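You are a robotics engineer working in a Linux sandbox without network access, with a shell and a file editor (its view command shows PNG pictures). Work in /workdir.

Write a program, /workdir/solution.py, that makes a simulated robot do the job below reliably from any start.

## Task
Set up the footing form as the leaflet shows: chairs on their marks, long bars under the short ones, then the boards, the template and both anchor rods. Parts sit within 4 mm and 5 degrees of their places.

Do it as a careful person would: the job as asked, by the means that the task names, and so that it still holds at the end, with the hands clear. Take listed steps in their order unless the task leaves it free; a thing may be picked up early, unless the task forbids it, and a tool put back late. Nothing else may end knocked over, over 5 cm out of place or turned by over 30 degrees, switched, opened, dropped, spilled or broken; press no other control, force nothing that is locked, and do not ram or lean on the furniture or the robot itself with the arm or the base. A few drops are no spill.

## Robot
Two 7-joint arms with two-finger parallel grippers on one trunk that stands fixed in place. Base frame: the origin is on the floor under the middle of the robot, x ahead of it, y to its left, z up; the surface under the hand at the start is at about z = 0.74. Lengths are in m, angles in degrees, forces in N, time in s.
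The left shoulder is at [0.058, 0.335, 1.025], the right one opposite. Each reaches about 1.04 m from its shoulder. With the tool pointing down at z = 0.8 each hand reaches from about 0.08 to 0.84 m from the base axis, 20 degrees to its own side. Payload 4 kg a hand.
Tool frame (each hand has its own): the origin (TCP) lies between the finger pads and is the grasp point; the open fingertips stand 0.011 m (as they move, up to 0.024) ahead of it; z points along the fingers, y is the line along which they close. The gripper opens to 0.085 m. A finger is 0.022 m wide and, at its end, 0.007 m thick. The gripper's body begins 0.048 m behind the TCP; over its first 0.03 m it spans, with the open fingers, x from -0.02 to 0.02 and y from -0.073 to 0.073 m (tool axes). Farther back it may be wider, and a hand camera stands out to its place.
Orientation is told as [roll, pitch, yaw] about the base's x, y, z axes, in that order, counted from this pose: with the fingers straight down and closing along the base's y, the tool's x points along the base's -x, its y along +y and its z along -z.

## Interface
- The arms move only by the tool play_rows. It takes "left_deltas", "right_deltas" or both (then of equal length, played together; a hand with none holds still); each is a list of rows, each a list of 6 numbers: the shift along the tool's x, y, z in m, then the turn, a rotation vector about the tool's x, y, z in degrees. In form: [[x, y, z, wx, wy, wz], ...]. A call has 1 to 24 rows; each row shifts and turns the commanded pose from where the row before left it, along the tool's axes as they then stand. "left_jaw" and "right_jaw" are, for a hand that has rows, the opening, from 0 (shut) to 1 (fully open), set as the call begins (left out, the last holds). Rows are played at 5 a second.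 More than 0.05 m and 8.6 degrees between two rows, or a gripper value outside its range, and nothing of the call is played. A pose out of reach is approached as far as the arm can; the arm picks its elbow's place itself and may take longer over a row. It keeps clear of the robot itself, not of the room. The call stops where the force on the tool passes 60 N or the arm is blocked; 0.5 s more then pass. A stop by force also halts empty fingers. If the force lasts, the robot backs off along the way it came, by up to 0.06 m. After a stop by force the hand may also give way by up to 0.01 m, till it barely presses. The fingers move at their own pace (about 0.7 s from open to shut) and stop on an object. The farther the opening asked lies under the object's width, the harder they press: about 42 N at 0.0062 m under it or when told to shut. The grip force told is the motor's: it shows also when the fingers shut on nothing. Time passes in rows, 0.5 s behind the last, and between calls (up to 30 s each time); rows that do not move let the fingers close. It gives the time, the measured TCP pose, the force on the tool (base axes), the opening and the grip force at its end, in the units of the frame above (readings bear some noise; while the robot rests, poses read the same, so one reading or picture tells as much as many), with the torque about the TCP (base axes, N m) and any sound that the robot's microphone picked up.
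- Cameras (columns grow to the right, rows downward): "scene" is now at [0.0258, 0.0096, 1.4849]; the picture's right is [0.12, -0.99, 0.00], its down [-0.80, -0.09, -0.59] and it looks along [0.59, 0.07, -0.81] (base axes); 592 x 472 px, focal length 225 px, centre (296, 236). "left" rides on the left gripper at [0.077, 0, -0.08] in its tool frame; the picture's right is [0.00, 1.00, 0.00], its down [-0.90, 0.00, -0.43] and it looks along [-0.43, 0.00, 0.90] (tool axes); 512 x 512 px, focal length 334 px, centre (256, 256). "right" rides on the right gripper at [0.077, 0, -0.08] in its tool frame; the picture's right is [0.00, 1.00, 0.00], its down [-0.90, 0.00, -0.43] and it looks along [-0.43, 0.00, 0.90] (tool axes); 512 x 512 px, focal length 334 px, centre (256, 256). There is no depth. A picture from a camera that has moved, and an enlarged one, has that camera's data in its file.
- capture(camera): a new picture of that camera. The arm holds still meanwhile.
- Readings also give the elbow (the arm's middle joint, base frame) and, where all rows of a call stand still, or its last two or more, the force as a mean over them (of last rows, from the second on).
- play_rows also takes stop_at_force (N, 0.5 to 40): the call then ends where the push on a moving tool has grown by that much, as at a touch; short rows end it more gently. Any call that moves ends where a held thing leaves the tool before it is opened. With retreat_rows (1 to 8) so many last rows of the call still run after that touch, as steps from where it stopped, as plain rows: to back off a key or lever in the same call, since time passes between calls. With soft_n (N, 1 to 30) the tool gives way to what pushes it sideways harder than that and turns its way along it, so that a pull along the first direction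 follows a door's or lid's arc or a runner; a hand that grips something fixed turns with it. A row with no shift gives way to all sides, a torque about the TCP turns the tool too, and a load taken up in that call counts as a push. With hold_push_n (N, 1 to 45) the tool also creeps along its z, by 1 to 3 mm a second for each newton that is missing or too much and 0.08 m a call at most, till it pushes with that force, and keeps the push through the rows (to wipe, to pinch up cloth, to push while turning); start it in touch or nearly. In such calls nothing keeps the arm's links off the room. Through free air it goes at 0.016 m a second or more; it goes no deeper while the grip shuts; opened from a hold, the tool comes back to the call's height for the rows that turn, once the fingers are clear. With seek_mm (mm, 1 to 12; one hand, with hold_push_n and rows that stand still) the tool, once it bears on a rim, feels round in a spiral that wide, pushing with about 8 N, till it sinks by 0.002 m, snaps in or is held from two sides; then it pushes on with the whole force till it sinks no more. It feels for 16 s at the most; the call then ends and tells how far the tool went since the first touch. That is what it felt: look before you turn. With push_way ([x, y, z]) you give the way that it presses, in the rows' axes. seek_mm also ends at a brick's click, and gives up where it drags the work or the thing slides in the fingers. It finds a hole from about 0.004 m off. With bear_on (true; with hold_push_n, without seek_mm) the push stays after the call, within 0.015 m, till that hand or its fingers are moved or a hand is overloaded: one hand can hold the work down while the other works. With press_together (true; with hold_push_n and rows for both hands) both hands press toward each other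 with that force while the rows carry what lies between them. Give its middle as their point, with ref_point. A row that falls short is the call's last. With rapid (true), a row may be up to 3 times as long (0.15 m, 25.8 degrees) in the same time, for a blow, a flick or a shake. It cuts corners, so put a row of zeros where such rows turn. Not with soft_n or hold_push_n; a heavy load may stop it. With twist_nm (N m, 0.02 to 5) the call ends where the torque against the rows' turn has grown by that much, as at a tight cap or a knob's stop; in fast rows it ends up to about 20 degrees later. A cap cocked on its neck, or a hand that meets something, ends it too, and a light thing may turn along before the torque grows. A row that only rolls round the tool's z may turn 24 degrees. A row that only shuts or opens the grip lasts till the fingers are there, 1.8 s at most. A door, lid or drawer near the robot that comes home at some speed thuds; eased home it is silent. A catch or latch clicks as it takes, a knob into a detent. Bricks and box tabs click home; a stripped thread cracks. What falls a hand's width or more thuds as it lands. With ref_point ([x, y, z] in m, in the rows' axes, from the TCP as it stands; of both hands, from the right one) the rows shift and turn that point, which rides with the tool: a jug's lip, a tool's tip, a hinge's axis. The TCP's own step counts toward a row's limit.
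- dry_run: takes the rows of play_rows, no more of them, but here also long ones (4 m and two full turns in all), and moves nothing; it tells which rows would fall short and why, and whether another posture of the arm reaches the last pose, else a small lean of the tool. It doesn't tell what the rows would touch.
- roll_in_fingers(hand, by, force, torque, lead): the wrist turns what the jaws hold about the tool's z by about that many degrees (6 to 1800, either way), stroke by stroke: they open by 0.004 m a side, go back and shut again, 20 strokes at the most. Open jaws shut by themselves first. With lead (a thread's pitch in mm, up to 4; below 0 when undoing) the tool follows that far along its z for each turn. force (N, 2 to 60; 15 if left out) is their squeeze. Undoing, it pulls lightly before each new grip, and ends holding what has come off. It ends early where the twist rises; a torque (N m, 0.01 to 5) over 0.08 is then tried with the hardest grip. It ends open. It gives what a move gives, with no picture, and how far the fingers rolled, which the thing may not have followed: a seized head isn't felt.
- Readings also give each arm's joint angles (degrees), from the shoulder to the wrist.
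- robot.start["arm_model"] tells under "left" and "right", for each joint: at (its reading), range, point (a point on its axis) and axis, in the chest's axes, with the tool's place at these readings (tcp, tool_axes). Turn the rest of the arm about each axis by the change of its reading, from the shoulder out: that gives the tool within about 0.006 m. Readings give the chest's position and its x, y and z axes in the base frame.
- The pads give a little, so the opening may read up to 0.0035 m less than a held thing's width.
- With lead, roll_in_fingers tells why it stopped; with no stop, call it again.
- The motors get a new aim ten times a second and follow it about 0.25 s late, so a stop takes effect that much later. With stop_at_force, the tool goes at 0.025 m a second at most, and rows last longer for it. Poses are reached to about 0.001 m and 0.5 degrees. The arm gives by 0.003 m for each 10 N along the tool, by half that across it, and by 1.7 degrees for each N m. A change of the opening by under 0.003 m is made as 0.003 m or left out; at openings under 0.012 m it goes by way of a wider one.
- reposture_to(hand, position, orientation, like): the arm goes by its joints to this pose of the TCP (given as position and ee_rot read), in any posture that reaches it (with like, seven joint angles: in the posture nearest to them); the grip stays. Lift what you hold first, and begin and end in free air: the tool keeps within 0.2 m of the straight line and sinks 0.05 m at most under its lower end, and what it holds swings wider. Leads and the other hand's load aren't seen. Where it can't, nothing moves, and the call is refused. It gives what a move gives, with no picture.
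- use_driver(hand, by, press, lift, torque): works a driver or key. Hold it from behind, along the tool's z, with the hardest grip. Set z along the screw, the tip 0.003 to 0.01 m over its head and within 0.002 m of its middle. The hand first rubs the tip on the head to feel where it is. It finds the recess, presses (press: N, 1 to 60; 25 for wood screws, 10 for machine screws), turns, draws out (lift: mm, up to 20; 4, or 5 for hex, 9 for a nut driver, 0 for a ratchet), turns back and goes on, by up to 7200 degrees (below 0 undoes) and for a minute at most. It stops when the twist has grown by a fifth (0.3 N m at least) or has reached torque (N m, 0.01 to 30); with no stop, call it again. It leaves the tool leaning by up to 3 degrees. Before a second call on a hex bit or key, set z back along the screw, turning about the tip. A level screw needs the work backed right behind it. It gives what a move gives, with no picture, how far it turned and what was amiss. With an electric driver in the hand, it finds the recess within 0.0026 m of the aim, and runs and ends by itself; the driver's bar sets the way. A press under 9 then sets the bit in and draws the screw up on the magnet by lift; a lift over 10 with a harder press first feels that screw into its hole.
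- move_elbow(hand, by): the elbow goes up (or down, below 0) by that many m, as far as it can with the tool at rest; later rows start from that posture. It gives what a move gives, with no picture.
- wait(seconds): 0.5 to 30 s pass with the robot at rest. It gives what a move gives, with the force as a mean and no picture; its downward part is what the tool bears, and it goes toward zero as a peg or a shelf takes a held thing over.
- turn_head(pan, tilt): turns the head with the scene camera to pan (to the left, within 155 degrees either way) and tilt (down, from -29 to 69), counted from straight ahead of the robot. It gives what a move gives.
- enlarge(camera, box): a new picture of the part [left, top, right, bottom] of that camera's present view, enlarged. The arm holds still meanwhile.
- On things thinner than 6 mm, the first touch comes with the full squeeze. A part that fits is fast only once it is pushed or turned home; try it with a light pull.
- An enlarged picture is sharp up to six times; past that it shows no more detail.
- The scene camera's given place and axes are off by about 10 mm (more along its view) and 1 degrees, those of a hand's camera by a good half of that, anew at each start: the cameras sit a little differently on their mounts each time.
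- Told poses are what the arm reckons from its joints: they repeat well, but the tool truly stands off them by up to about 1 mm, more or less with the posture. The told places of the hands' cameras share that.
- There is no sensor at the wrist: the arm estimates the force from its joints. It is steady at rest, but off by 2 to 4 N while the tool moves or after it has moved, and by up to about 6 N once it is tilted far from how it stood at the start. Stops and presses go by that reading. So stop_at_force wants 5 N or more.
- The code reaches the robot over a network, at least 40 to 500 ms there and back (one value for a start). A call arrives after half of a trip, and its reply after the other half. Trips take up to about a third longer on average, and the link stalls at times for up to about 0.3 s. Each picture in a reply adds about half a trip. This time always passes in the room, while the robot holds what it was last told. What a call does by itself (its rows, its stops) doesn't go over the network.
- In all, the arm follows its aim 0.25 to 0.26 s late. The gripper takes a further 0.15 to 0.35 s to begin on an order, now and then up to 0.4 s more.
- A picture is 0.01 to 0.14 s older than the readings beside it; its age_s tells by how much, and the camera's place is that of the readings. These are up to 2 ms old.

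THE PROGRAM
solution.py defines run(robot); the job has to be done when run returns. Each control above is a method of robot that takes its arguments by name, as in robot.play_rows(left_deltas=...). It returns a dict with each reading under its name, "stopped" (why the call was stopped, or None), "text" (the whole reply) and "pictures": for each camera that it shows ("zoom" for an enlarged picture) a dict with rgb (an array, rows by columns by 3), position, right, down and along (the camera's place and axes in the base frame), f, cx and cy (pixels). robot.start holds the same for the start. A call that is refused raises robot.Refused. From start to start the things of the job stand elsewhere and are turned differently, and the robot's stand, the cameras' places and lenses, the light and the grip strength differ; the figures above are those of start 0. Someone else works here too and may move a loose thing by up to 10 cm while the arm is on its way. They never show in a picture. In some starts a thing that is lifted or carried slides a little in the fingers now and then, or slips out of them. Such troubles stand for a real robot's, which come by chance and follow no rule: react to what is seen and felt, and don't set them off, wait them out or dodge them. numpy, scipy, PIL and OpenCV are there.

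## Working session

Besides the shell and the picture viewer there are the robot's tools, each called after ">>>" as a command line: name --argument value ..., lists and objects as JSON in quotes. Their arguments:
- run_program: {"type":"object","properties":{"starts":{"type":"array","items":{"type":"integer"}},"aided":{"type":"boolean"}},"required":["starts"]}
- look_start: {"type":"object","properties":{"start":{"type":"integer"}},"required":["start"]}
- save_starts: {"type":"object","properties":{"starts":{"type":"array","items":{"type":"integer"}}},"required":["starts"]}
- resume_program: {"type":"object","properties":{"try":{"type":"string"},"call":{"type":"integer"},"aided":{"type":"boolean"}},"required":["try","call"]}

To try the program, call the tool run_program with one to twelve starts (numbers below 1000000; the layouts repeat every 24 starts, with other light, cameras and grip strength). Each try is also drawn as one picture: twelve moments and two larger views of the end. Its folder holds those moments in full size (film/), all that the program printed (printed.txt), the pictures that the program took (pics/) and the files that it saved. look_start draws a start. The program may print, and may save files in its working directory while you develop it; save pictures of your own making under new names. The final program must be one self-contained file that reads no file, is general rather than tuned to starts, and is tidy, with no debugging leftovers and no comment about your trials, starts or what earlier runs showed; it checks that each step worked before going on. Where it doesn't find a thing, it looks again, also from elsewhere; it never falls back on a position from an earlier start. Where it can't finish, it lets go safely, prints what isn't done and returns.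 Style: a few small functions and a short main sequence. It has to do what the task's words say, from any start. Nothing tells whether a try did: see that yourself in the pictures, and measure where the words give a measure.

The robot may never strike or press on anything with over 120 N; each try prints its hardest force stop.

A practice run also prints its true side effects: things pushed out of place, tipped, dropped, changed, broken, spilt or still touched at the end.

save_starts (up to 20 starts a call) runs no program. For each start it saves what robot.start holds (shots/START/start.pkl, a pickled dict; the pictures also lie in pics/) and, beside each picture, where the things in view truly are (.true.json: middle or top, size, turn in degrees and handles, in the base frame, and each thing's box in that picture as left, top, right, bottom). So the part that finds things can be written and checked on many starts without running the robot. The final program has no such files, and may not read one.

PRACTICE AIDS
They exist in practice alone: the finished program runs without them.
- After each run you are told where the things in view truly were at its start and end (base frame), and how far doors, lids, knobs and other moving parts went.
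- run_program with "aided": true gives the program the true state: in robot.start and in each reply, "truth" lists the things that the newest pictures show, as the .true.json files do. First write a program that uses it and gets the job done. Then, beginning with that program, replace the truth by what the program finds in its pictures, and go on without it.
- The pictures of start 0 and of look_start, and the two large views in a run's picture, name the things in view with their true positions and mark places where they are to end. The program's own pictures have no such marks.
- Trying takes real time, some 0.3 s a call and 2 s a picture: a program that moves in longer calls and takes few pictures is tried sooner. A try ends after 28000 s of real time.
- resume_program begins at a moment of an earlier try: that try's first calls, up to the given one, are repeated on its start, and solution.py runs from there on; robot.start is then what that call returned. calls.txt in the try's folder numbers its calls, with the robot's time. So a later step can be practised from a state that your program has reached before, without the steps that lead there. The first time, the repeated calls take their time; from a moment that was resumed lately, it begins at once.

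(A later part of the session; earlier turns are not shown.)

```bash
cd /workdir; cat src/g_work.py
```

```text
# ---------------------------------------------------------------- moving a part

FIRM_IN_HAND = (0.0007, 0.0005, 0.0007, 0.005, 0.005, 0.005)
SLID_IN_HAND = (0.006, 0.001, 0.006, 0.015, 0.1, 0.015)
SLIDES = [frame((x, 0, z), (0, turn, 0)) for x, z, turn
          in sorted(product((0, -0.012, 0.012), (0, 0.01), (0, -0.2, 0.2)), key=np.count_nonzero)]
SHIFTS = [np.eye(4)] + [frame(shift * way) for shift in (0.01, -0.01, 0.022, -0.022) for way in np.eye(3)[:2]]
SQUEEZE = {"chair": 0.004}
LEEWAY = {"chair": 0.018, "long board": 0.009}
PECKS = ((0, 0), (0, 0), (0.002, 0), (-0.002, 0), (0, 0.002), (0, -0.002))


def nearest_likeness(part, pose):
    return max(likenesses(part.kind, pose), key=lambda same: same[:3, 0] @ part.pose[:3, 0])


def misfit(part, pose):
    """How far the part's middle is from where the pose would have it, and by what angle it is turned."""
    same = part.moved(nearest_likeness(part, pose))
    axes = (part.pose[:3, 0], same.pose[:3, 0])
    angle = np.arcsin(min(norm(np.cross(*axes)), 1)) if part.kind in ROUND else gap(part.pose, same.pose)[1]
    return norm(part.middle - same.middle), angle


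def apart(a, b):
    return b.distance(apply(a.pose, a.shape.core)).min()


def choose_plan(cell, part, goals, arms):
    """The best plan that the arm says it can follow."""
    for plan in plans(cell, arms, part, goals, cell.things(but=part), 5):
        tools = [plan.arm.drawn_in(raised(stance.tool, lift))
                 for stance in (plan.pick, plan.place) for lift in (0.1, 0, 0.1)]
        cell.make_way(plan.arm)
        if plan.arm.can_follow(tools):
            return plan
        cell.failed[plan.arm, id(plan.grip)] += 1
    raise Setback(f"there is no way to move the {part.kind}")


def hover(cell, arm, tool, least, floor=TABLE):
    """The pose over the tool's, by the least height or more, in which the hand is well clear."""
    poses = [arm.drawn_in(raised(tool, height)) for height in np.arange(least, 0.25, 0.01)]
    return next((pose for pose in poses if cell.room(arm, pose, floor) > 0.022), poses[-1])


def recheck(thing, fit, needed):
    """Takes on a good fit. A thing that is needed has to show; the others must not be clearly gone."""
    if fit.confirmed:
        thing.adopt(fit)
    elif needed or fit.refuted:
        raise Setback(f"the {thing.kind} is not where it should be")


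def look_closely(cell, arm, target, needed=True):
    """Measures the loose things at and around the target from where the hand is."""
    views, held = [cell.hand_view(arm)], [arm.carried] if arm.load else []
    for thing in cell.things():
        others = cell.things(but=thing) + held
        if thing is target:
            fit = settle(thing, views, others, cell.base) if thing in cell.placed() else best_near(thing, views, others)
            recheck(thing, fit, needed)
            thing.pose = fit.pose if needed else thing.pose
        elif (thing in cell.loose() or thing.kind in HOLDERS) and apart(target, thing) < 0.12:
            recheck(thing, settle(thing, views, others), False)


def check_grip(arm):
    if not arm.holding:
        raise Setback(f"the fingers do not hold the {arm.load.kind}")


@contextmanager
def on_trial(cell, plan):
    """Counts the plan's grip as one that has failed, unless all goes well."""
    cell.failed[plan.arm, id(plan.grip)] += 1
    yield
    cell.failed[plan.arm, id(plan.grip)] -= 1


def approach(cell, part, goals):
    """Looks at the part from over all things and from close by; gives the plan that fits what was seen."""
    for arm in cell.arms:
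        if arm.wound:
            cell.park(arm)
    plan = choose_plan(cell, part, goals, cell.arms)
    for height, floor, needed in ((0.06, SKYLINE - 0.015, True), (0.03, TABLE, False)):
        with on_trial(cell, plan):
            cell.travel(plan.arm, hover(cell, plan.arm, plan.pick.tool, height, floor))
            look_closely(cell, plan.arm, part, needed)
        plan = choose_plan(cell, part, goals, [plan.arm])
    return plan


def pick_up(cell, part, plan):
    arm, tool = plan.arm, plan.pick.tool
    arm.set_jaws(plan.pick.opening)
    over = hover(cell, arm, tool, 0.03)
    cell.travel(arm, over)
    if not arm.move(tool, step=0.005, stop_at_force=8) and gap(arm.pose, tool)[0] > 0.003:
        arm.move(over, step=0.015)
        raise Setback(f"the fingers met something on the way to the {part.kind}")
    arm.set_jaws(plan.grip.width - SQUEEZE.get(part.kind, 0.008))
    cell.forget(part)
    arm.load = part.moved(inv(arm.pose) @ plan.pick.part)
    arm.grasp, arm.plan = arm.load.pose, plan
    if not arm.holding:
        let_go(cell, arm, plan.pick.opening)
        raise Setback(f"the fingers did not close on the {part.kind}")
    lifted = hover(cell, arm, arm.pose, 0.03)
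    if not (arm.move(raised(arm.pose, 0.012), step=0.004) and arm.move(lifted, step=0.02)):
        raise Setback(f"the {part.kind} did not come up")


def views_of(cell, arm, part):
    around = part.middle + 0.08 * np.vstack([np.eye(3), -np.eye(3)])
    return [cell.hand_view(arm), cell.scene_view(np.vstack([part.corners, around]))]


def remeasure(part, views, others, anchors, pivot, tight, wide, jumps):
    """The part fitted close to where it is thought to be, unless a place further off fits clearly better."""
    best = near = refine(part, views, others, tight, anchors, pivot, (0.003, 0.0015))
    for jump in jumps:
        if best.share > (0.8 if jump is jumps[0] else 0.7):
            break
        guess = part.moved(pivot @ jump @ inv(pivot) @ part.pose)
        fit = refine(guess, views, others, wide, anchors, pivot, (0.008, 0.004, 0.0015))
        if fit.share > max(best.share, near.share + 0.1):
            best = fit
    return best


def track(cell, arm):
    """Measures where the part in the fingers is among the things around it."""
    check_grip(arm)
    part = arm.load.moved(arm.pose @ arm.grasp)
    anchors = [thing for thing in [cell.base, *cell.placed()] if apart(part, thing) < 0.12]
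    views, pivot = views_of(cell, arm, part), arm.pose @ frame((0, 0, 0.015))
    fit = remeasure(part, views, cell.things(), anchors, pivot, FIRM_IN_HAND, SLID_IN_HAND, SLIDES)
    if fit.share < 0.5:
        raise Setback(f"the {part.kind} does not show in the fingers")
    arm.load.pose = inv(arm.pose) @ fit.pose
    if part.stray(fit) > 0.003:
        arm.grasp = arm.load.pose


def tool_for(arm, pose):
    """The tool's pose that brings the load to that pose. A round load need not roll; a board leans if it has to."""
    if arm.load.kind in ROUND:
        turn = inv(pose) @ arm.carried.pose
        pose = pose @ frame(turn=(np.arctan2(turn[2, 1] - turn[1, 2], turn[1, 1] + turn[2, 2]), 0, 0))
    tools = np.array([leaning for leaning, _ in leanings(arm.load.kind, pose)]) @ inv(arm.load.pose)
    return arm.drawn_in(tools[np.maximum(norm(arm.span(tools), axis=1), REACH).argmin()])


def free_height(cell, kind, pose):
    """How far over its goal a part is clear of everything, also when it is a little off."""
    skin = apply(pose, SHAPES[kind].skin)
    return next(height for height in np.arange(0.01, 0.3, 0.002)
                if all(clearance(skin + (x, y, height), 0, cell.things(), 0.005) > 0.004
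                       for x, y in product(both(0.004), repeat=2)))


def line_up(cell, arm, pose):
    """Brings the load to the pose by looking and correcting, till a look changes little."""
    for _ in range(4):
        before = arm.carried
        track(cell, arm)
        change = before.stray(arm.carried)
        if not arm.move(tool_for(arm, pose), step=0.01):
            raise Setback("the hand was stopped while lining up")
        if change < 0.002:
            return


def height_over(arm, goal):
    """How far the higher end of the load is over the goal."""
    ends = np.outer(arm.load.shape.bounds[:, 0], (1, 0, 0))
    return (apply(arm.carried.pose, ends) - apply(goal, ends))[:, 2].max()


def sink(arm, goal, height, force=8):
    """Lowers the load to that height over the goal, or till it bears with that force."""
    now = height_over(arm, goal)
    heights = np.linspace(now, height, int(np.ceil(abs(now - height) / 0.012)) + 1)
    arm.move(*[tool_for(arm, raised(goal, h)) for h in heights], step=0.003, stop_at_force=force)
    check_grip(arm)


def lower(cell, arm, goal, entry):
    """Lowers the load to its goal; tells whether it came to bear there and not before.

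    Boards keep off the cleats on the way. A long one that catches turns in the fingers unfelt, so it is looked at.
    A load that has slid in the fingers is lowered till it is felt to bear.
    """
    kind, inward = arm.load.kind, unit(np.r_[cell.base.at[:2] - goal[:2, 3], 0])
    if kind == "long board":
        sink(arm, goal, NOTCH_DEPTH - 0.012)
        track(cell, arm)
        if height_over(arm, goal) > NOTCH_DEPTH - 0.006:
            return False
    if kind.endswith("board"):
        sink(arm, frame(inward * (0.002 if kind == "short board" else 0.001)) @ goal, 0.005)
    slid, leeway = arm.load.stray(arm.load.moved(inv(arm.plan.grip.tool))), LEEWAY.get(kind, 0.005)
    sink(arm, goal, -slid if slid > 0.007 else -0.0015)
    if 0.003 < height_over(arm, goal) < max(entry - 0.004, leeway):
        sink(arm, goal, -0.0015, 15)
    return height_over(arm, goal) < leeway


def insert(cell, plan, slot):
    """Carries the load to the slot and lets go of it once it sits; if it catches, tries a little beside."""
    arm, planned = plan.arm, Thing(slot.kind, plan.place.part)
    goal = nearest_likeness(planned, slot.goal())
    height = free_height(cell, slot.kind, goal)
    cell.travel(arm, hover(cell, arm, planned.pose @ inv(arm.load.pose), height + 0.01))
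    for peck in PECKS:
        beside = frame(apply(flat(0, 0, 0, heading_and_lean(arm.pose)[0]), (*peck, 0)))
        goal = beside @ nearest_likeness(planned, slot.goal())
        line_up(cell, arm, raised(goal, height))
        if lower(cell, arm, goal, height - 0.005):
            return let_go(cell, arm, plan.place.opening)
        level = tool_for(arm, raised(goal, arm.carried.at[2] - goal[2, 3]))
        arm.move(level, tool_for(arm, raised(goal, height)), step=0.005)
        check_seats(cell, slot.supports, views_of(cell, arm, arm.carried), [arm.carried], SHIFTS[:1])
    raise Setback(f"the {slot.kind} does not go down")


def lay_down(cell, arm, place):
    """Carries the load to a free place and lets go of it once it bears."""
    tool, expected = place.part @ inv(arm.load.pose), arm.load.moved(place.part)
    cell.travel(arm, hover(cell, arm, tool, 0.03))
    look_closely(cell, arm, expected)
    arm.move(raised(tool, -0.0005), step=0.004, stop_at_force=7)
    part = let_go(cell, arm, place.opening)
    part.pose = expected.pose if place is arm.plan.pick else lying_flat(expected).pose
    return part


def let_go(cell, arm, opening):
    """Opens the fingers and lifts them clear; gives the part as it was left."""
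    part, arm.load = arm.carried, None
    arm.set_jaws(opening)
    cell.parts.append(part)
    arm.move(hover(cell, arm, arm.pose, 0.05), step=0.015)
    arm.set_jaws(FULL_OPEN)
    return part


def check_seats(cell, slots, views, held=(), jumps=()):
    """Measures the parts that have been placed in these slots."""
    for slot in [slot for slot in slots if slot.part]:
        others, pivot = [*cell.things(but=slot.part), *held], frame(slot.part.middle)
        recheck(slot.part, remeasure(slot.part, views, others, [cell.base], pivot, SEATED, UNSEATED, jumps), False)
        if not slot.holds(slot.part):
            raise Setback(f"the {slot.kind} seems to have been pushed from its place")


def inspect(cell, arm, part, expected):
    """Measures a part that has just been set down, and checks the form around it."""
    cell.go_look(arm, part.middle, 0.26)
    part.pose = expected
    views, others = views_of(cell, arm, part), cell.things(but=part)
    cell.check_base(views)
    recheck(part, remeasure(part, views, others, [cell.base], frame(part.middle), SEATED, UNSEATED, SHIFTS), True)
    check_seats(cell, cell.slots, views)


# ---------------------------------------------------------------- the form

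class Slot:
    """A place in the form, with the slots that it rests on and the part that fills it."""

    def __init__(self, kind, pose, tolerance, supports=()):
        self.kind, self.pose, self.tolerance, self.supports = kind, pose, tolerance, supports
        self.part, self.visits, self.tries = None, 0, 0

    def holds(self, part, distance=0.004, angle=5 * DEG):
        return part.kind == self.kind and all(np.less(misfit(part, self.pose), (distance, angle)))

    def goal(self):
        """The pose, moved part of the way along with the parts that it rests on."""
        if not self.supports:
            return self.pose
        back = inv(self.pose)
        along = np.array([apply(back, support.pose[:3, 3])[0] for support in self.supports])
        shifts = []
        for x, support in zip(along, self.supports):
            moved = support.part.pose @ inv(nearest_likeness(support.part, support.pose))
            shifts.append(apply(back @ moved @ self.pose, (x, 0, 0)) - (x, 0, 0))
        yaw = (shifts[1][1] - shifts[0][1]) / (along[1] - along[0]) if len(shifts) > 1 else 0
        shift = self.pose[:3, :3] @ (np.mean(shifts, 0) * (not self.kind.endswith("bar"), 1, 1))
        return frame((*0.6 * shift[:2], 0)) @ self.pose @ flat(0, 0, 0, 0.6 * yaw)


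def form_slots(base):
    """The places of all parts in the leaflet's order; of like parts the farthest comes first."""
    def slots(kind, tolerance, poses, under=()):
        made = [Slot(kind, base @ pose, tolerance) for pose in poses]
        for slot in made:
            slot.supports = [other for other in under if crosses(slot, other)]
        return sorted(made, key=lambda slot: -slot.pose[0, 3])

    def crosses(*pair):
        a, b = (Thing(slot.kind, inv(base) @ slot.pose).corners[:, :2] for slot in pair)
        return (a.min(0) < b.max(0)).all() and (b.min(0) < a.max(0)).all()

    across, upright = np.pi / 2, (0, -np.pi / 2, 0)
    chairs = slots("chair", 0.0022, [flat(x, y, 0) for x in both(MARK_X) for y in both(MARK_Y)])
    long_bars = slots("long bar", 0.0028, [flat(0, y, SEAT + BAR / 2) for y in both(MARK_Y)], chairs)
    short_bars = slots("short bar", 0.0028, [flat(x, 0, SEAT + 1.5 * BAR, across) for x in both(MARK_X)], chairs)
    short_boards = slots("short board", 0.002, [flat(x, 0, 0, across) for x in both(WALL_X)])
    long_boards = slots("long board", 0.0035, [flat(0, y, 0) for y in both(WALL_Y)], short_boards)
    template = slots("template", 0.003, [flat(0, 0, HIGH)], short_boards)
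    rods = slots("rod", 0.0035, [frame((x, 0, HIGH + THICK), upright) for x in both(ROD_HOLE)], template)
    return chairs + long_bars + short_bars + short_boards + long_boards + template + rods


def goals_of(cell, kind):
    return [way for slot in cell.slots if slot.kind == kind for way in ways_to_place(kind, slot.pose)]


def move_part(cell, part, goals, put):
    """Takes the part and puts it down that way."""
    plan = approach(cell, part, goals)
    with on_trial(cell, plan):
        pick_up(cell, part, plan)
        return plan.arm, put(plan)


def set_aside(cell, part, later=()):
    """Sets the part, or else a neighbour that keeps the hand from it, where it is easy to take.

    One that has fallen over is stood up, or else laid where that can be done.
    """
    neighbours = [other for other in cell.loose() if other is not part and apart(part, other) < 0.05]
    for thing in [part, *sorted(neighbours, key=lambda other: apart(part, other))]:
        places, others = goals_of(cell, thing.kind), cell.things(but=thing)
        for pattern in patterns(thing.kind)[:1 + thing.fallen]:
            places = places and spare_places(cell, thing, pattern.rest, places, [*others, *later])
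            if places and cost_of(cell, thing, places, others) < np.inf:
                return move_part(cell, thing, places, lambda plan: lay_down(cell, plan.arm, plan.place))
    raise Setback(f"there is no way to move the {part.kind}")


def in_the_way(cell, slot, part):
    """What has to be moved before the part goes into the slot, and the things to come that it has to keep clear of."""
    kinds = [other.kind for other in cell.slots]
    goal = Thing(slot.kind, slot.pose)
    for other in cell.slots[::-1]:
        if other.part and kinds.index(other.kind) > kinds.index(slot.kind):
            return other.part, []
    for other in cell.loose():
        if other is not part and apart(other, goal) < 0.015:
            return other, []
    if slot.kind == "short board" and slot.visits <= 4:
        walls = [Thing(other.kind, other.pose) for other in cell.slots if other.kind != "rod" and not other.part]
        for rod in cell.loose():
            if rod.kind == "rod" and cost_of(cell, rod, goals_of(cell, "rod"), cell.things(but=rod) + walls) > 14:
                return rod, walls
    return None


def choose_part(cell, slot, goals):
    """The part that lies at the slot already, or else the one that is easiest to bring; and the cost of that."""
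    parts = [part for part in cell.loose() if part.kind == slot.kind]
    if not parts:
        raise Setback(f"no {slot.kind} is to be seen")
    near = [part for part in parts if apart(part, Thing(slot.kind, slot.pose)) < 0.01]
    costs = {part: np.inf if part.fallen else cost_of(cell, part, goals, cell.things(but=part))
             for part in near or parts}
    return min(costs.items(), key=lambda choice: choice[1])


def fill(cell, slot):
    """Puts a part in the slot and checks that it sits there, or makes way for that."""
    slot.visits += 1
    if slot.visits % 8 == 0:
        raise Setback(f"the {slot.kind} does not come to sit")
    goal = slot.goal()
    goals = ways_to_place(slot.kind, goal)
    part, cost = choose_part(cell, slot, goals)
    hindrance = in_the_way(cell, slot, part)
    if hindrance or cost == np.inf:
        set_aside(cell, *hindrance or [part])
        return
    arm, part = move_part(cell, part, goals, lambda plan: insert(cell, plan, slot))
    inspect(cell, arm, part, goal)
    if slot.holds(part, min(slot.tolerance + 0.0005 * slot.tries, 0.0037), 4 * DEG):
        slot.part = part
    slot.tries += 1


# ---------------------------------------------------------------- the job

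MOST_SETBACKS = 20


def put_away(cell, arm):
    """Sets the load down in a free place, or where it came from, or else straight down."""
    part, grip, others = arm.carried, arm.plan.grip, cell.things()
    places = spare_places(cell, part, PATTERNS[part.kind].rest, goals_of(cell, part.kind), others)
    spare = [best_stance(grip, places, strains(arm, grip, places), others, part.moved)] if places else []
    for place in [*spare, arm.plan.pick]:
        with suppress(Setback):
            if place.cost < np.inf and arm.squeezing:
                return lay_down(cell, arm, place)
    if arm.squeezing:
        arm.move(arm.drawn_in(raised(arm.pose, TABLE - arm.carried.corners[:, 2].min())), step=0.005, stop_at_force=7)
        let_go(cell, arm, arm.opening + 0.012)


def empty_hand(cell, arm):
    if arm.load and arm.squeezing:
        put_away(cell, arm)
    if arm.load:
        arm.load = None
        arm.set_jaws(arm.plan.pick.opening)
    cell.park(arm)
    arm.set_jaws(FULL_OPEN)


def look_round(cell):
    """Finds out how things stand."""
    if not cell.base:
        cell.calibrate()
        cell.slots = form_slots(cell.base.pose)
    views = cell.overview()
    try:
        cell.check_base(views)
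    except Setback:
        cell.base = None
        raise
    cell.take_stock(views)
    if cell.setbacks < 2 and any(map(cell.missing, PARTS)):
        raise Setback("not all parts are to be seen")


def build(cell):
    while not all(slot.part for slot in cell.slots):
        fill(cell, next(slot for slot in cell.slots if not slot.part))


def clear_hands(cell):
    for arm in sorted(cell.arms, key=lambda arm: arm.load is None):
        try:
            empty_hand(cell, arm)
        except (Setback, cell.robot.Refused) as setback:
            print(f"The {arm.name} hand is not parked:", setback)


def report(cell):
    done = Counter(part.kind for part in cell.placed())
    undone = [f"{count - done[kind]} x {kind}" for kind, count in PARTS.items() if done[kind] < count]
    print("Not in place: " + ", ".join(undone) if undone else "The form is set up.")


def run(robot):
    cell = Cell(robot)
    while len(cell.placed()) < sum(PARTS.values()) and cell.setbacks < MOST_SETBACKS:
        try:
            look_round(cell)
            build(cell)
        except (Setback, robot.Refused) as setback:
            print("Looking again:", setback)
            cell.setbacks += 1
        clear_hands(cell)
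    report(cell)
```

```bash
cd /workdir; cat dev/common.py dev/tail.py dev/build.sh dev/load.py dev/ed.py dev/t22.py dev/t21.py dev/t7.py dev/par.sh; nproc; free -g
```

```text
NAMES={'bar chair':'chair','long rebar':'long bar','short rebar':'short bar','short form board':'short board','long form board':'long board','anchor template':'template','anchor rod':'rod','footing leaflet':'leaflet'}
def err(t,T):
    c=t.middle; m=[x for x in T if NAMES.get(x['name'],x['name'])==t.kind]
    if not m: return f'{t.kind} {np.round(c,3)} y{yaw_of(t.pose)/DEG:.0f} s{t.share:.2f}'
    x=min(m,key=lambda x:norm(c-x['centre'])); per=90 if t.kind=='chair' else 180
    dy=(yaw_of(t.pose)/DEG-x['yaw']-(90 if t.kind=='rod' else 0)+per/2)%per-per/2
    return f"{t.kind} {np.round((c-x['centre'])*1000,1)} dy{dy:.1f} s{t.share:.2f}/{t.count}"
def overlay(v,things,s=2,others=()):
    im=cv2.resize(v.rgb[...,::-1].astype(np.uint8),None,fx=s,fy=s,interpolation=cv2.INTER_CUBIC)
    for t in things:
        sm=t.shape.samples(apply(inv(t.pose),v.eye))
        if not len(sm): continue
        P=apply(t.pose,sm[:,:3]); P=P[v.sees(P,[*things,*others])]
        for p in v.project(P): cv2.circle(im,tuple((((p+.5)*s-.5)*16).astype(int)),6*min(s,5),(0,255,0),-1,cv2.LINE_AA,4)
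    return im
def pack(v): return dict(rgb=v.rgb.astype(np.uint8),f=v.focal,cx=v.centre[0]+.5,cy=v.centre[1]+.5,pose=v.pose,tint=v.tint,blockers=[(b.kind,b.pose,b.shape.boxes,b.shape.cylinders) for b in v.blockers])
def show_plan(p):
    def st(s):
        h,l=heading_and_lean(s.tool); return f"c{s.cost:.1f} lean{norm(l)/DEG:.0f} tw{p.arm.twist(s.tool)/DEG:.0f} L{norm(p.arm.span(s.tool)):.3f} o{s.opening*1000:.0f}"
    return f"{p.arm.name[0]} {p.cost:.1f} g{np.round(p.grip.tool[[0,2],3]*1000)} [{st(p.pick)}] [{st(p.place)}]"

# ---- dev instrumentation
import pickle, time, traceback
LOG=open('log.txt','w'); TRUTH={}; CELL=[]; NPIC=[0]; PICS=True; NCALL=[0]
def log(*a):
    print(f"[{CELL[0].reply.get('time',0):.0f}s c{NCALL[0]}]" if CELL else '',*a,file=LOG,flush=True)
def save(tag,views,things,others=()):
    if not PICS: return
    ims=[cv2.resize(im,(int(im.shape[1]*640/im.shape[0]),640),interpolation=cv2.INTER_AREA) for im in (overlay(v,things,2,others) for v in views)]
    NPIC[0]+=1; cv2.imwrite(f'o{NPIC[0]:03d}_{tag}.jpg',np.hstack(ims))
def hook(owner,name,after=None,before=None):
    f=owner[name] if isinstance(owner,dict) else getattr(owner,name)
    def g(*a,**k):
        if before: before(*a,**k)
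        try: r=f(*a,**k)
        except Setback as e:
            if not getattr(e,'told',0):
                log('SETBACK in',name,e,[terr(x) for x in FITS[:1]+FITS[-1:]],f'#{NPIC[0]+1}'); e.told=1
                if LAST and FITS: save('setback',LAST,FITS[:1])
            raise
        if after: after(r,*a,**k)
        return r
    if isinstance(owner,dict): owner[name]=g
    else: setattr(owner,name,g)
G=globals(); LAST=[]; FITS=[]
def terr(t): return err(t,TRUTH['now']) if TRUTH.get('now') else f'{t.kind} {np.round(t.middle,4)} s{t.share:.2f}/{t.count}'
hook(G,'refine',lambda r,thing,views,*a,**k:(LAST.__setitem__(slice(None),views),FITS.append(r)))
REM=[]; pk=lambda L:[(t.kind,t.pose) for t in L]
def packed(views):
    d=[pack(v) for v in views]
    for x in d: x['rgb']=cv2.imencode('.png',x['rgb'])[1]
    return d
def after_rem(r,part,views,others,anchors,pivot,*a):
    REM.append(r)
    if len(REM)==1 and PICS: pickle.dump((packed(views),pk([part]),pk(others),pk(anchors),pivot,TRUTH.get('now')),open(f'm{NPIC[0]+1:03d}.pkl','wb'))
hook(G,'remeasure',after_rem)
def clear(*a): FITS.clear(); REM.clear()
hook(G,'choose_plan',lambda r,c,part,goals,arms:len(arms)==1 and log(' plan',part.kind,part.at.round(3),show_plan(r)))
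RE=[]; TG=[0]; hook(G,'recheck',None,lambda t,f,n:RE.insert(0 if t is TG[0] else len(RE),f))
hook(G,'look_closely',lambda r,c,arm,part,n=1:RE and (save('look',LAST,c.loose(),c.things()),log('  look',terr(RE[0]),' '.join(f'{f.share*100:.0f}/{f.count}' for f in RE[1:]),f'#{NPIC[0]}')),lambda c,arm,t,*a:(clear(),RE.clear(),TG.__setitem__(0,t)))
def after_track(r,c,arm):
    r=REM[0]; d=arm.load.pose@inv(HELD[0]); save('track',LAST,[r,c.base,*c.placed()],c.things())
    log('  track',terr(r),'fits',len(FITS),'inhand',np.round((d@frame((0,0,.015)))[:3,3]*1000-(0,0,15),1),np.round(turn_of(d)/DEG,1),'open',arm.read('opening'),f'#{NPIC[0]}')
hook(G,'track',after_track,clear)
hook(G,'inspect',lambda r,c,arm,part,exp:(save('inspect',LAST,[part,c.base,*c.placed()],c.things()),log('  inspect',terr(REM[0]),'off',np.round((inv(exp)@part.pose)[:3,3]*1000,1),np.round(turn_of(inv(exp)@part.pose)/DEG,1),'others',' '.join(f'{f.share*100:.0f}' for f in REM[1:]),f'#{NPIC[0]}')),clear)
def dump(c):
    idx=lambda t:next((i for i,p in enumerate(c.parts) if p is t),None)
    pickle.dump(dict(start=START,head=c.head,tint=c.tint,wide=packed([c.wide])[0],fix=pk(c.fixtures),parts=pk(c.parts),slots=[idx(s.part) for s in c.slots],bench=c.bench,setbacks=c.setbacks,
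        arms=[(a.offset,a.camera,a.tint,a.aim) for a in c.arms],reply={k:v for k,v in c.reply.items() if k!='pictures'}),open(f's{NCALL[0]}.pkl','wb'))
hook(Cell,'check_base',lambda r,c,v:FITS and FITS[-1].share<.8 and log('   base',terr(FITS[-1])))
hook(G,'fill',lambda r,c,slot:slot.part or log('not filled',slot.kind),lambda c,slot:(dump(c),log('FILL',slot.kind,slot.pose[:3,3].round(3))))
hook(G,'set_aside',None,lambda c,part,*a:log('ASIDE',part.kind))
hook(G,'let_go',None,lambda c,arm,o:log('  let go at',np.round((arm.pose@arm.load.pose)[:3,3],4),'F',arm.read('force')))
hook(G,'lower',lambda r,c,arm,goal,f:r or log('  NOT DOWN',np.round((arm.pose-tool_for(arm,goal))[:3,3]*1000,1),arm.read('force')))
hook(G,'sink',lambda r,arm,goal,h,f=8:log(f'   sink to {h*1000:.0f}: at {height_over(arm,goal)*1000:.1f} off',np.round((arm.carried.middle-arm.load.moved(goal).middle)[:2]*1000,1),f'ang {misfit(arm.carried,goal)[1]/DEG:.1f}',arm.read('force'),'stop'*bool(arm.cell.reply['stopped'])))
HELD=[0]
hook(G,'put_away',None,lambda c,arm:log('PUT AWAY',arm.load.kind))
for n in ('insert','lay_down','approach','build','look_round','empty_hand'): hook(G,n)
hook(G,'pick_up',lambda r,c,part,plan:HELD.__setitem__(0,plan.arm.load.pose))
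def after_play(r,arm,rows,aim,**k):
    rep=arm.cell.reply
    if not r and not (k.get('stop_at_force') and 'as much as was asked' in str(rep['stopped']) and arm.load): log('   play failed',arm.name,str(rep['stopped'])[:90],np.round(gap(aim,arm.told()),4),arm.read('joint angles'),arm.read('force'))
    snd=[l[:150] for l in rep['text'].split('\n') if 'sound' in l or 'thud' in l or 'heard' in l]
    if snd: log('   SOUND',snd)
hook(Arm,'play',after_play)
hook(Arm,'can_follow',lambda r,arm,goals:r or log('   dry run refuses',arm.name))
hook(Cell,'__init__',lambda r,c,robot:CELL.append(c))
def before_stock(c,views):
    T=list(TRUTH.get('all',{}).values())
    pickle.dump((packed(views),T,START,c.base.pose,pk(c.fixtures),pk(c.parts),c.setbacks),open(f'data{c.setbacks}.pkl','wb'))
hook(Cell,'take_stock',lambda r,c,views:log('stock',len(c.parts),len(c.fixtures),[k for k in PARTS if c.missing(k)],' '.join(f'{t.share*100:.0f}' for t in c.parts)),before_stock)
hook(Cell,'overview',None,lambda c:TRUTH.pop('all',0))
_run=run
def resume(robot,path):
    global START
    d=pickle.load(open(path,'rb')); START=d['start']; real=robot
    class R:
        start=START
        def __getattr__(s,n): return getattr(real,n)
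    mk=lambda L:[Thing(k,p) for k,p in L]
    init=Cell.__init__
    def new(c,robot):
        init(c,robot); c.reply=d['reply']; c.head,c.tint,c.bench,c.setbacks=d['head'],d['tint'],d['bench'],d['setbacks']
        w=d['wide']; w['rgb']=cv2.imdecode(w['rgb'],1); c.wide=View(w,w['pose']); c.fixtures,c.parts=mk(d['fix']),mk(d['parts']); c.base=c.fixtures[0]
        c.slots=form_slots(c.base.pose)
        for s,i in zip(c.slots,d['slots']): s.part=None if i is None else c.parts[i]
        for a,x in zip(c.arms,d['arms']): a.offset,a.camera,a.tint,a.aim=x
    Cell.__init__=new
    saved=G['look_round']
    def once(c): G['look_round']=saved
    G['look_round']=once
    NCALL[0]=int(path.split('/s')[-1][:-4])
    return R()
def run(robot):
    global START
    START={k:v for k,v in robot.start.items() if k!='pictures'}
    def seen(r,**k):
        NCALL[0]+=1
        if 'pictures' in r and r['pictures'] and r.get('truth'):
            TRUTH['now']=TRUTH.get('last',[])+r['truth']; TRUTH['last']=r['truth']
            for t in r['truth']: TRUTH.setdefault('all',{})[(t['name'],round(t['centre'][0],2),round(t['centre'][1],2))]=t
    for n in ('capture','enlarge','play_rows','dry_run','reposture_to','turn_head'): hook(robot,n,seen)
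    if RESUME: robot=resume(robot,RESUME)
    t0=time.time()
    try: _run(robot)
    except Exception as e:
        log(traceback.format_exc()); print('EXC',repr(e))
    c=CELL[0]
    if TRUTH.get('now') and c.base:
        T=robot.capture(camera='scene').get('truth'); b=[x for x in T if x['name']=='casting board'][0]; E=[]
        for s in form_slots(flat(*b['centre'][:2],TABLE+PLATE,yaw_of(c.base.pose))):
            m=Thing(s.kind,s.pose).middle; d=min([x['centre']-m for x in T if NAMES.get(x['name'])==s.kind] or [m],key=norm)
            if norm(d)<0.06: E.append((round(norm(d)*1000,1),s.kind))
        log('FINAL',len(E),sorted(E)[::-1][:3]); print(len(E),sorted(E)[::-1][:2])
    m=f'filled {sum(bool(s.part) for s in c.slots)} setbacks {c.setbacks} real {time.time()-t0:.0f}s cpu {time.process_time():.0f}s'; print(m); log(m)
RESUME=None
#!/bin/sh
cd /workdir && cat src/*.py "$@" > solution.py && python3 -m pyflakes solution.py 2>/dev/null; python3 -c "import ast;ast.parse(open('/workdir/solution.py').read())"
import pickle,sys,glob,time
sys.path.insert(0,'/workdir/dev')
from mont import mont
for f in sorted(glob.glob('/workdir/src/*.py')): exec(compile(open(f).read(),f,'exec'))
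exec(open('/workdir/dev/common.py').read())
def unpack(d):
    bl=[]
    if d['rgb'].ndim<3: d['rgb']=cv2.imdecode(d['rgb'],1)
    for k,p,b,cy in d['blockers']:
        sh=Shape(); sh.boxes=b; sh.cylinders=[x[:3] for x in cy]; bl.append(Thing(k,p,sh))
    return View(d,d['pose'],bl,d['tint'])
def load(path):
    import os
    if os.path.isdir(path): path+='/data.pkl' if os.path.exists(path+'/data.pkl') else '/data0.pkl'
    V,T,S,B,*more=pickle.load(open(path,'rb'))
    c=Cell(type('R',(),{'start':S})()); c.base=Thing('casting board',B); c.slots=form_slots(B)
    if more:
        c.fixtures,c.parts=[[Thing(k,p) for k,p in L] for L in more[:2]]; c.setbacks=more[2]
        for slot in c.slots: slot.part=next((p for p in c.parts if slot.holds(p)),None)
    return c,[unpack(d) for d in V],T
def loadm(path):
    d,part,others,anchors,pivot,T=pickle.load(open(path,'rb'))
    mk=lambda L:[Thing(k,p) for k,p in L]
    return [unpack(x) for x in d],mk(part)[0],mk(others),mk(anchors),pivot,T
def stock(n):
    S,F,P,B=pickle.load(open(f'/workdir/stock/{n}.pkl','rb')); c=Cell(type('R',(),{'start':S})())
    c.fixtures,c.parts=[[Thing(k,p) for k,p in L] for L in (F,P)]; c.base=c.fixtures[0]; c.slots=form_slots(c.base.pose); c.bench=B
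    return c
def edit(p,*pairs):
    p='/workdir/'+p; s=open(p).read()
    for a,b in pairs:
        if isinstance(a,tuple): a=s[s.index(a[0]):s.index(a[1],s.index(a[0])) if a[1] else None]
        assert s.count(a)==1,(p,a,s.count(a))
        s=s.replace(a,b)
    open(p,'w').write(s)
exec(open('dev/load.py').read())
# crops round a point from all survey views
p=sys.argv[1]; P=np.array([float(x) for x in sys.argv[2:5]]); R=float(sys.argv[5]) if len(sys.argv)>5 else 0.09
c,vs,T=load(p); ims=[]
if len(sys.argv)>6: c.take_stock(vs)
for v in vs:
    px=v.project(P)
    if not v.shows(px,20): continue
    h=int(R*v.focal/norm(v.eye-P)); im=overlay(v,c.parts if len(sys.argv)>6 else [],2,c.things())
    im=cv2.getRectSubPix(im,(4*h,4*h),tuple(map(float,px*2))); ims.append(cv2.resize(im,(400,400),interpolation=cv2.INTER_AREA))
ims=ims[:8]
while len(ims)%4: ims.append(np.zeros_like(ims[0]))
cv2.imwrite('/tmp/crop.jpg' if 'OUT' not in __import__('os').environ else __import__('os').environ['OUT'],np.vstack([np.hstack(ims[i:i+4]) for i in range(0,len(ims),4)]))
print([t for t in T if norm(np.array(t['centre'])-P)<0.03])
exec(open('dev/load.py').read())
for p in sys.argv[1:]:
    c,vs,T=load(p); t0=time.time(); old=list(c.parts); c.take_stock(vs)
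    print(p,f'{time.time()-t0:.0f}s missing',[k for k in PARTS if c.missing(k)])
    for t in c.parts:
        if not any(t is o for o in old): print('   new',err(t,T),'up',t.pose[2,:3].round(2))
exec(open('dev/load.py').read())
def move_part(c,part,goals,put):
    P=plans(c,c.arms,part,goals,c.things(but=part),5); stage=put.__qualname__.startswith('set_aside')
    if stage or P[0].cost>9: print('   STAGE' if stage else '  ',part.kind,part.at.round(2),show_plan(P[0]))
    if stage: part.pose=lying_flat(part.moved(P[0].place.part)).pose
    else:
        arm=P[0].arm; goal=nearest_likeness(part.moved(P[0].place.part),put.__closure__[1].cell_contents.goal())
        if 'board' in part.kind:
            arm.load=part.moved(inv(P[0].grip.tool)); t=[misfit(part.moved(tool_for(arm,raised(goal,h))@arm.load.pose),goal)[1]/DEG for h in (0,.018,.033,.05)]; arm.load=None
            if max(t)>.1: print('      tilts',part.kind,np.round(t,1))
        part.pose=goal
    return None,part
def inspect(c,arm,part,goal): part.pose=goal
if __name__=='__main__':
  for n in sys.argv[1:]:
    if n.isdigit(): c=stock(int(n))
    else: c,vs,T=load(n); c.take_stock(vs)
    print('layout',n); t1=time.time()
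    try: build(c)
    except Setback as e: print('  SETBACK',e)
    print(f'  plan {time.time()-t1:.0f}s')
#!/bin/bash
# par.sh script args... : splits args over two processes
s=$1; shift; a=(); b=(); i=0
for x in "$@"; do if (( i++ % 2 )); then b+=($x); else a+=($x); fi; done
export OMP_NUM_THREADS=1
python3 $s "${a[@]}" > /tmp/pa.txt 2>&1 & python3 $s "${b[@]}" > /tmp/pb.txt 2>&1; wait; cat /tmp/pa.txt /tmp/pb.txt
2
               total        used        free      shared  buff/cache   available
Mem:               3           0           3           0           0           3
Swap:              0           0           0
```

```bash
cd /workdir; cat dev/x_insert.py; ls runs | tail -20; cut -c1-220 runs/021*/log.txt | head -90; cat runs/021*/printed.txt | tail
```

```text
RESUME='/workdir/runs/019_start102/s459.pkl'
class Done(Exception): pass
def state(arm,goal,tag):
    d=(inv(goal)@arm.carried.pose)
    log(f'   {tag}: h {height_over(arm,goal)*1000:.1f} xy',np.round(d[:2,3]*1000,1),'F',np.round(goal[:3,:3].T@arm.read('force'),1),'stop'*bool(arm.cell.reply['stopped']))
def boards():
    return [(t['name'][0],np.round(np.array(t['centre'])*1000).astype(int).tolist(),int(t['yaw']),t['tilt']) for t in CELL[0].robot.capture(camera='scene')['truth'] if 'form board' in t['name'] and t['centre'][1]<0.3]
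def insert(cell,plan,slot):
    arm, planned = plan.arm, Thing(slot.kind, plan.place.part)
    goal = nearest_likeness(planned, slot.goal())
    height = free_height(cell, slot.kind, goal)
    cell.travel(arm, hover(cell, arm, planned.pose @ inv(arm.load.pose), height + 0.01))
    for dx,dy in TRIALS:
        goal0=nearest_likeness(planned, slot.goal()); goal=goal0@flat(dx/1000,dy/1000,0)
        log('TRIAL',dx,dy); line_up(cell,arm,raised(goal,height)); log('  before',boards())
        at=lambda h:tool_for(arm,raised(goal,h/1000))
        arm.move(at(48),step=0.005); state(arm,goal0,'48')
        arm.move(at(39),step=0.002,stop_at_force=8); state(arm,goal0,39); log('  caught',boards())
        arm.set_jaws(THICK+0.004); arm.set_jaws(THICK+0.004); b=boards(); log('  loose ',b)
        z=[t[1][2] for t in b if t[0]=='l'][0]/1000-0.7965; b=[t[1] for t in b if t[0]=='l'][0]
        arm.set_jaws(0.037); arm.load.pose=arm.grasp=inv(plan.grip.tool)
        arm.move(tool_for(arm,frame((b[0]/1000-goal[0,3],b[1]/1000-goal[1,3],z))@goal),step=0.005,stop_at_force=8)
        arm.set_jaws(THICK-0.008); arm.move(raised(arm.pose,height-z),step=0.004); log('  lifted',boards())
        with suppress(Setback): check_seats(cell, slot.supports, views_of(cell, arm, arm.carried), [arm.carried], SHIFTS[:1])
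    raise Done()
TRIALS=[(0,0),(0,1.5),(0,-1.5),(1.5,0),(-1.5,0),(0,2.5),(0,-2.5),(2.5,0),(-2.5,0),(2,2),(-2,-2),(0,0)]
016_start94
017_start94
018_start106
018_start109
018_start110
018_start99
019_start100
019_start102
019_start104
019_start107
019_start111
019_start113
019_start114
019_start116
019_start117
019_start119
019_start96
019_start98
020_start98
021_start102
[900s c459] FILL long board [0.736 0.118 0.752]
[906s c463]   look long board [-1.6  1.1  0.1] dy0.6 s0.95/120 91/262 91/161 #1
[906s c464]  plan long board [0.625 0.438 0.74 ] l 2.8 g[-3. 96.] [c0.3 lean15 tw-12 L0.507 o31] [c1.6 lean15 tw-77 L0.699 o37]
[909s c466]   look long board [-1.6  1.8  0.1] dy0.6 s0.93/102 93/208 99/120 #2
[909s c467]  plan long board [0.625 0.438 0.74 ] l 2.8 g[-3. 96.] [c0.3 lean15 tw-13 L0.507 o31] [c1.6 lean15 tw-77 L0.699 o37]
[931s c477] TRIAL 0 0
[931s c479]   track long board [ 1.   0.6 -1.1] dy-0.4 s0.87/425 fits 1 inhand [ 1.2 -0.5  1.7] [0.  0.1 0.6] open 0.0187 #3
[935s c482]   track long board [ 0.3  0.6 -1.7] dy0.1 s0.91/422 fits 1 inhand [ 1.5 -0.9  1. ] [0.  0.1 0.7] open 0.0187 #4
[938s c484]   before [('s', [620, 250, 804], 2, 0), ('s', [630, -24, 804], 2, 0), ('l', [736, 117, 891], -88, 0)]
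[942s c485]    48: h 48.3 xy [-0.7  0.7] F [ 0.6 -0.3 -1.7] 
[944s c486]    39: h 39.9 xy [0.1 0.5] F [ 1.2 -1.1  0. ] 
[944s c487]   caught [('s', [620, 250, 804], 2, 0), ('s', [630, -24, 804], 2, 0), ('l', [735, 117, 837], -88, 0)]
[948s c490]   loose  [('s', [619, 249, 804], 2, 0), ('s', [630, -24, 804], 2, 0), ('l', [735, 117, 796], -88, 0)]
[961s c495]   lifted [('s', [619, 249, 804], 2, 0), ('s', [630, -24, 804], 2, 0), ('l', [735, 117, 891], -88, 0)]
[961s c497] TRIAL 0 1.5
[961s c499]   track long board [ 0.7 -0.3 -0.4] dy-0.1 s0.90/428 fits 1 inhand [-0.5 -0.8 -0.7] [ 0.7  0.  -0. ] open 0.0193 #5
[967s c502]   track long board [0.6 0.4 0.1] dy-0.1 s0.90/428 fits 1 inhand [-0.1 -1.  -1.6] [0.8 0.1 0.1] open 0.0193 #6
[970s c504]   before [('s', [619, 249, 804], 2, 0), ('s', [630, -24, 804], 2, 0), ('l', [737, 117, 890], -88, 0)]
[974s c505]    48: h 48.5 xy [-1.8  1.2] F [ 0.5 -1.4 -2.7] 
[976s c506]    39: h 41.3 xy [-0.9  0.9] F [ 1.  -1.9 -0.9] 
[976s c507]   caught [('s', [620, 249, 804], 2, 0), ('s', [630, -24, 804], 2, 0), ('l', [736, 117, 836], -88, 1)]
[980s c510]   loose  [('s', [620, 249, 804], 2, 0), ('s', [630, -24, 804], 2, 0), ('l', [736, 117, 796], -88, 0)]
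[994s c515]   lifted [('s', [619, 249, 804], 3, 0), ('s', [630, -23, 804], 3, 0), ('l', [736, 119, 877], -88, 0)]
[994s c517] TRIAL 0 -1.5
[994s c519]   track long board [ 0.8 -0.2 -0.7] dy0.1 s0.87/446 fits 5 inhand [-4.6 -0.9 15.7] [ 0.9 -0.1 -0. ] open 0.0187 #7
[1000s c522]   track long board [ 0.3 -0.5 -0.7] dy0.1 s0.88/450 fits 1 inhand [-5.4 -1.2 15.4] [ 0.9 -0.2 -0. ] open 0.0187 #8
[1003s c524]   before [('s', [619, 249, 804], 3, 0), ('s', [630, -23, 804], 3, 0), ('l', [734, 118, 891], -88, 1)]
[1007s c525]    48: h 48.8 xy [-0.2 -1.9] F [ 1.4 -0.5 -2.1] 
[1009s c526]    39: h 41.1 xy [-0.1 -0.6] F [ 1.6  2.2 -0.1] 
[1009s c527]   caught [('s', [619, 249, 804], 3, 0), ('s', [630, -23, 804], 2, 0), ('l', [734, 117, 837], -88, 0)]
[1013s c530]   loose  [('s', [619, 247, 804], 4, 0), ('s', [629, -23, 804], 2, 0), ('l', [735, 117, 796], -88, 0)]
[1027s c535]   lifted [('s', [619, 247, 804], 4, 0), ('s', [629, -23, 804], 2, 0), ('l', [735, 118, 890], -88, 0)]
[1027s c537] TRIAL 1.5 0
[1027s c539]   track long board [ 0.8  0.2 -0.9] dy-0.2 s0.90/429 fits 1 inhand [-0.7 -0.8  0.5] [ 0.7 -0.2  0.2] open 0.0187 #9
[1033s c542]   track long board [ 0.5  0.1 -0.5] dy-0.2 s0.87/428 fits 1 inhand [-0.7 -1.3  0.4] [ 0.7 -0.2  0.1] open 0.0187 #10
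[1036s c544]   before [('s', [619, 247, 804], 4, 0), ('s', [629, -23, 804], 2, 0), ('l', [735, 116, 891], -88, 1)]
[1040s c545]    48: h 48.0 xy [ 1.1 -0.7] F [ 0.2 -1.1 -2.5] 
[1042s c546]    39: h 40.4 xy [ 1.1 -0.1] F [0.6 0.9 0.2] 
[1042s c547]   caught [('s', [619, 247, 804], 3, 0), ('s', [628, -24, 804], 2, 0), ('l', [734, 117, 837], -88, 1)]
[1046s c550]   loose  [('s', [619, 248, 804], 3, 0), ('s', [629, -24, 804], 2, 0), ('l', [735, 117, 796], -88, 0)]
[1060s c555]   lifted [('s', [619, 248, 804], 3, 0), ('s', [629, -24, 804], 2, 0), ('l', [735, 117, 890], -88, 0)]
[1060s c557] TRIAL -1.5 0
[1060s c559]   track long board [ 0.9  0.7 -0.9] dy0.1 s0.90/429 fits 1 inhand [-0.4 -0.7  0.8] [0.6 0.2 0.1] open 0.0187 #11
[1066s c562]   track long board [ 1.   0.  -0.7] dy0.1 s0.89/428 fits 1 inhand [-0.6 -1.1  0. ] [0.7 0.2 0.1] open 0.0187 #12
[1070s c564]   before [('s', [619, 248, 804], 3, 0), ('s', [629, -24, 804], 2, 0), ('l', [734, 118, 891], -88, 1)]
[1073s c565]    48: h 48.0 xy [-2.9  0.1] F [ 1.  1. -2.] 
[1075s c566]    39: h 40.2 xy [-1.4 -0.7] F [ 1.4  0.3 -0.4] 
[1075s c567]   caught [('s', [618, 248, 805], 3, 0), ('s', [628, -24, 804], 2, 0), ('l', [733, 118, 837], -88, 1)]
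[1079s c570]   loose  [('s', [617, 248, 804], 3, 0), ('s', [628, -23, 804], 3, 0), ('l', [733, 118, 796], -88, 0)]
[1093s c575]   lifted [('s', [616, 248, 804], 3, 0), ('s', [627, -23, 804], 3, 0), ('l', [733, 119, 890], -88, 0)]
[1093s c577] TRIAL 0 2.5
[1093s c579]   track long board [ 1.1 -0.1 -1. ] dy0.2 s0.88/427 fits 1 inhand [-0.  -1.   0.1] [ 0.9 -0.3  0.4] open 0.0187 #13
[1099s c582]   track long board [ 1.1 -0.7 -0.7] dy0.2 s0.91/428 fits 1 inhand [ 0.2 -1.1  0.1] [ 0.8 -0.3  0.3] open 0.0187 #14
[1102s c584]   before [('s', [616, 248, 804], 3, 0), ('s', [627, -23, 804], 3, 0), ('l', [736, 119, 892], -88, 1)]
[1106s c585]    48: h 48.0 xy [-0.2  2.6] F [ 0.2 -0.2 -1.1] 
[1108s c586]    39: h 42.0 xy [-0.   2.1] F [-0.5 -2.5  3.3] 
[1108s c587]   caught [('s', [616, 249, 805], 3, 0), ('s', [628, -23, 804], 3, 0), ('l', [735, 119, 839], -88, 1)]
[1112s c590]   loose  [('s', [616, 249, 804], 3, 0), ('s', [628, -23, 804], 3, 0), ('l', [733, 119, 796], -87, 0)]
[1122s c594]    play failed left stopped in row 11 (left hand): the held thing left the tool; the commanded pose is now the [0.0535 0.0021] [ -1.5  69.5 -58.2  33.8  39.5  83.6  61.5] [-0.3 -0.4 -0.7]
[1122s c595]   lifted [('s', [616, 249, 804], 3, 0), ('s', [628, -23, 804], 3, 0), ('l', [733, 119, 796], -88, 0)]
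[1122s c597] TRIAL 0 -2.5
[1122s c597] SETBACK in track the fingers do not hold the long board [] #15
[1210s c646]    base casting board [ 0.7  0.8 -1.2] dy0.5 s0.80/1421
[1210s c646] stock 15 4 [] 0 0 0 0 0 0 0 0 0 0 0 0 0 0 88
[1210s c646] FILL long board [0.514 0.109 0.752]
[1223s c650]   look long board [-0.3  1.1  0.1] dy0.5 s0.94/114 99/188 #15
[1223s c651]  plan long board [0.64  0.481 0.74 ] l 0.2 g[-3. 87.] [c0.0 lean15 tw-16 L0.530 o37] [c0.2 lean15 tw-70 L0.487 o37]
[1226s c653]   look long board [-0.3  1.6  0.1] dy0.6 s0.84/96 100/163 #16
[1226s c654]  plan long board [0.64  0.481 0.74 ] l 0.2 g[-3. 87.] [c0.0 lean15 tw-16 L0.530 o37] [c0.2 lean15 tw-70 L0.487 o37]
[1246s c663] TRIAL 0 0
[1246s c665]   track long board [0.6 1.1 0.2] dy0.1 s0.86/405 fits 1 inhand [-0.9 -0.8  1.5] [0.4 0.2 0.4] open 0.0187 #17
[1250s c668]   track long board [ 0.9  1.2 -0.1] dy0.1 s0.87/392 fits 1 inhand [-1.6 -1.   1.9] [0.5 0.2 0.3] open 0.0187 #18
[1253s c670]   before [('s', [616, 249, 804], 3, 0), ('s', [628, -23, 804], 3, 0), ('l', [733, 119, 796], -88, 0), ('l', [511, 107, 890], -88, 0)]
[1256s c671]    48: h 48.7 xy [-0.5 -0.4] F [ 0.3 -1.  -2.3] 
[1259s c672]    39: h 41.3 xy [ 0.1 -0.3] F [ 0.1 -0.3  1.6] 
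[1259s c673]   caught [('s', [616, 249, 804], 3, 0), ('s', [628, -23, 805], 3, 0), ('l', [733, 119, 796], -88, 0), ('l', [511, 107, 837], -88, 0)]
[1263s c676]   loose  [('s', [616, 249, 804], 3, 0), ('s', [628, -23, 804], 3, 0), ('l', [733, 119, 796], -88, 0), ('l', [511, 107, 837], -88, 1)]
[1276s c681]   lifted [('s', [623, 250, 804], 3, 0), ('s', [635, -23, 804], 3, 0), ('l', [740, 118, 797], -87, 1), ('l', [520, 106, 924], -88, 3)]
[1276s c683] TRIAL 0 1.5
[1276s c685]   track long board [-0.9  1.3 -2. ] dy-0.2 s0.87/394 fits 2 inhand [0.5 1.  7.8] [-0.  -2.4  0.6] open 0.0187 #19
[1283s c688]   track long board [-1.6  1.5 -2.2] dy0.4 s0.89/402 fits 1 inhand [0.1 1.4 7.7] [-0.  -2.6  0.6] open 0.0187 #20
[1287s c690]   before [('s', [623, 250, 804], 3, 0), ('s', [635, -23, 804], 3, 0), ('l', [740, 118, 797], -87, 1), ('l', [518, 109, 893], -88, 0)]
[1291s c691]    48: h 47.5 xy [-0.2  1.8] F [-0.1 -1.  -1. ] 
[1293s c692]    39: h 39.1 xy [-0.1  2. ] F [-0.5 -1.3 -0.9] 
[1293s c693]   caught [('s', [623, 250, 804], 3, 0), ('s', [635, -23, 804], 3, 0), ('l', [740, 118, 797], -87, 1), ('l', [518, 108, 837], -88, 0)]
[1297s c696]   loose  [('s', [623, 249, 804], 2, 0), ('s', [635, -23, 804], 3, 0), ('l', [740, 118, 797], -87, 1), ('l', [518, 108, 796], -88, 0)]
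[1318s c702]   lifted [('s', [624, 250, 804], 2, 0), ('s', [635, -22, 804], 2, 0), ('l', [740, 118, 797], -88, 1), ('l', [518, 109, 796], -88, 0)]
[1318s c704] TRIAL 0 -1.5
[1318s c704] SETBACK in track the fingers do not hold the long board [] #21
[1407s c753]    base casting board [-0.1  0.2 -1.1] dy0.4 s0.77/1006
Looking again: the long board does not come to sit
Looking again: the fingers do not hold the long board
Looking again: the fingers do not hold the long board
Looking again: the fingers do not hold the long board
Looking again: the fingers do not hold the long board
Looking again: the fingers do not hold the long board
Looking again: the fingers do not hold the long board
EXC IndexError('list index out of range')
10 [(np.float64(36.2), 'short board'), (np.float64(2.0), 'short board')]
filled 9 setbacks 15 real 2611s cpu 133s
```

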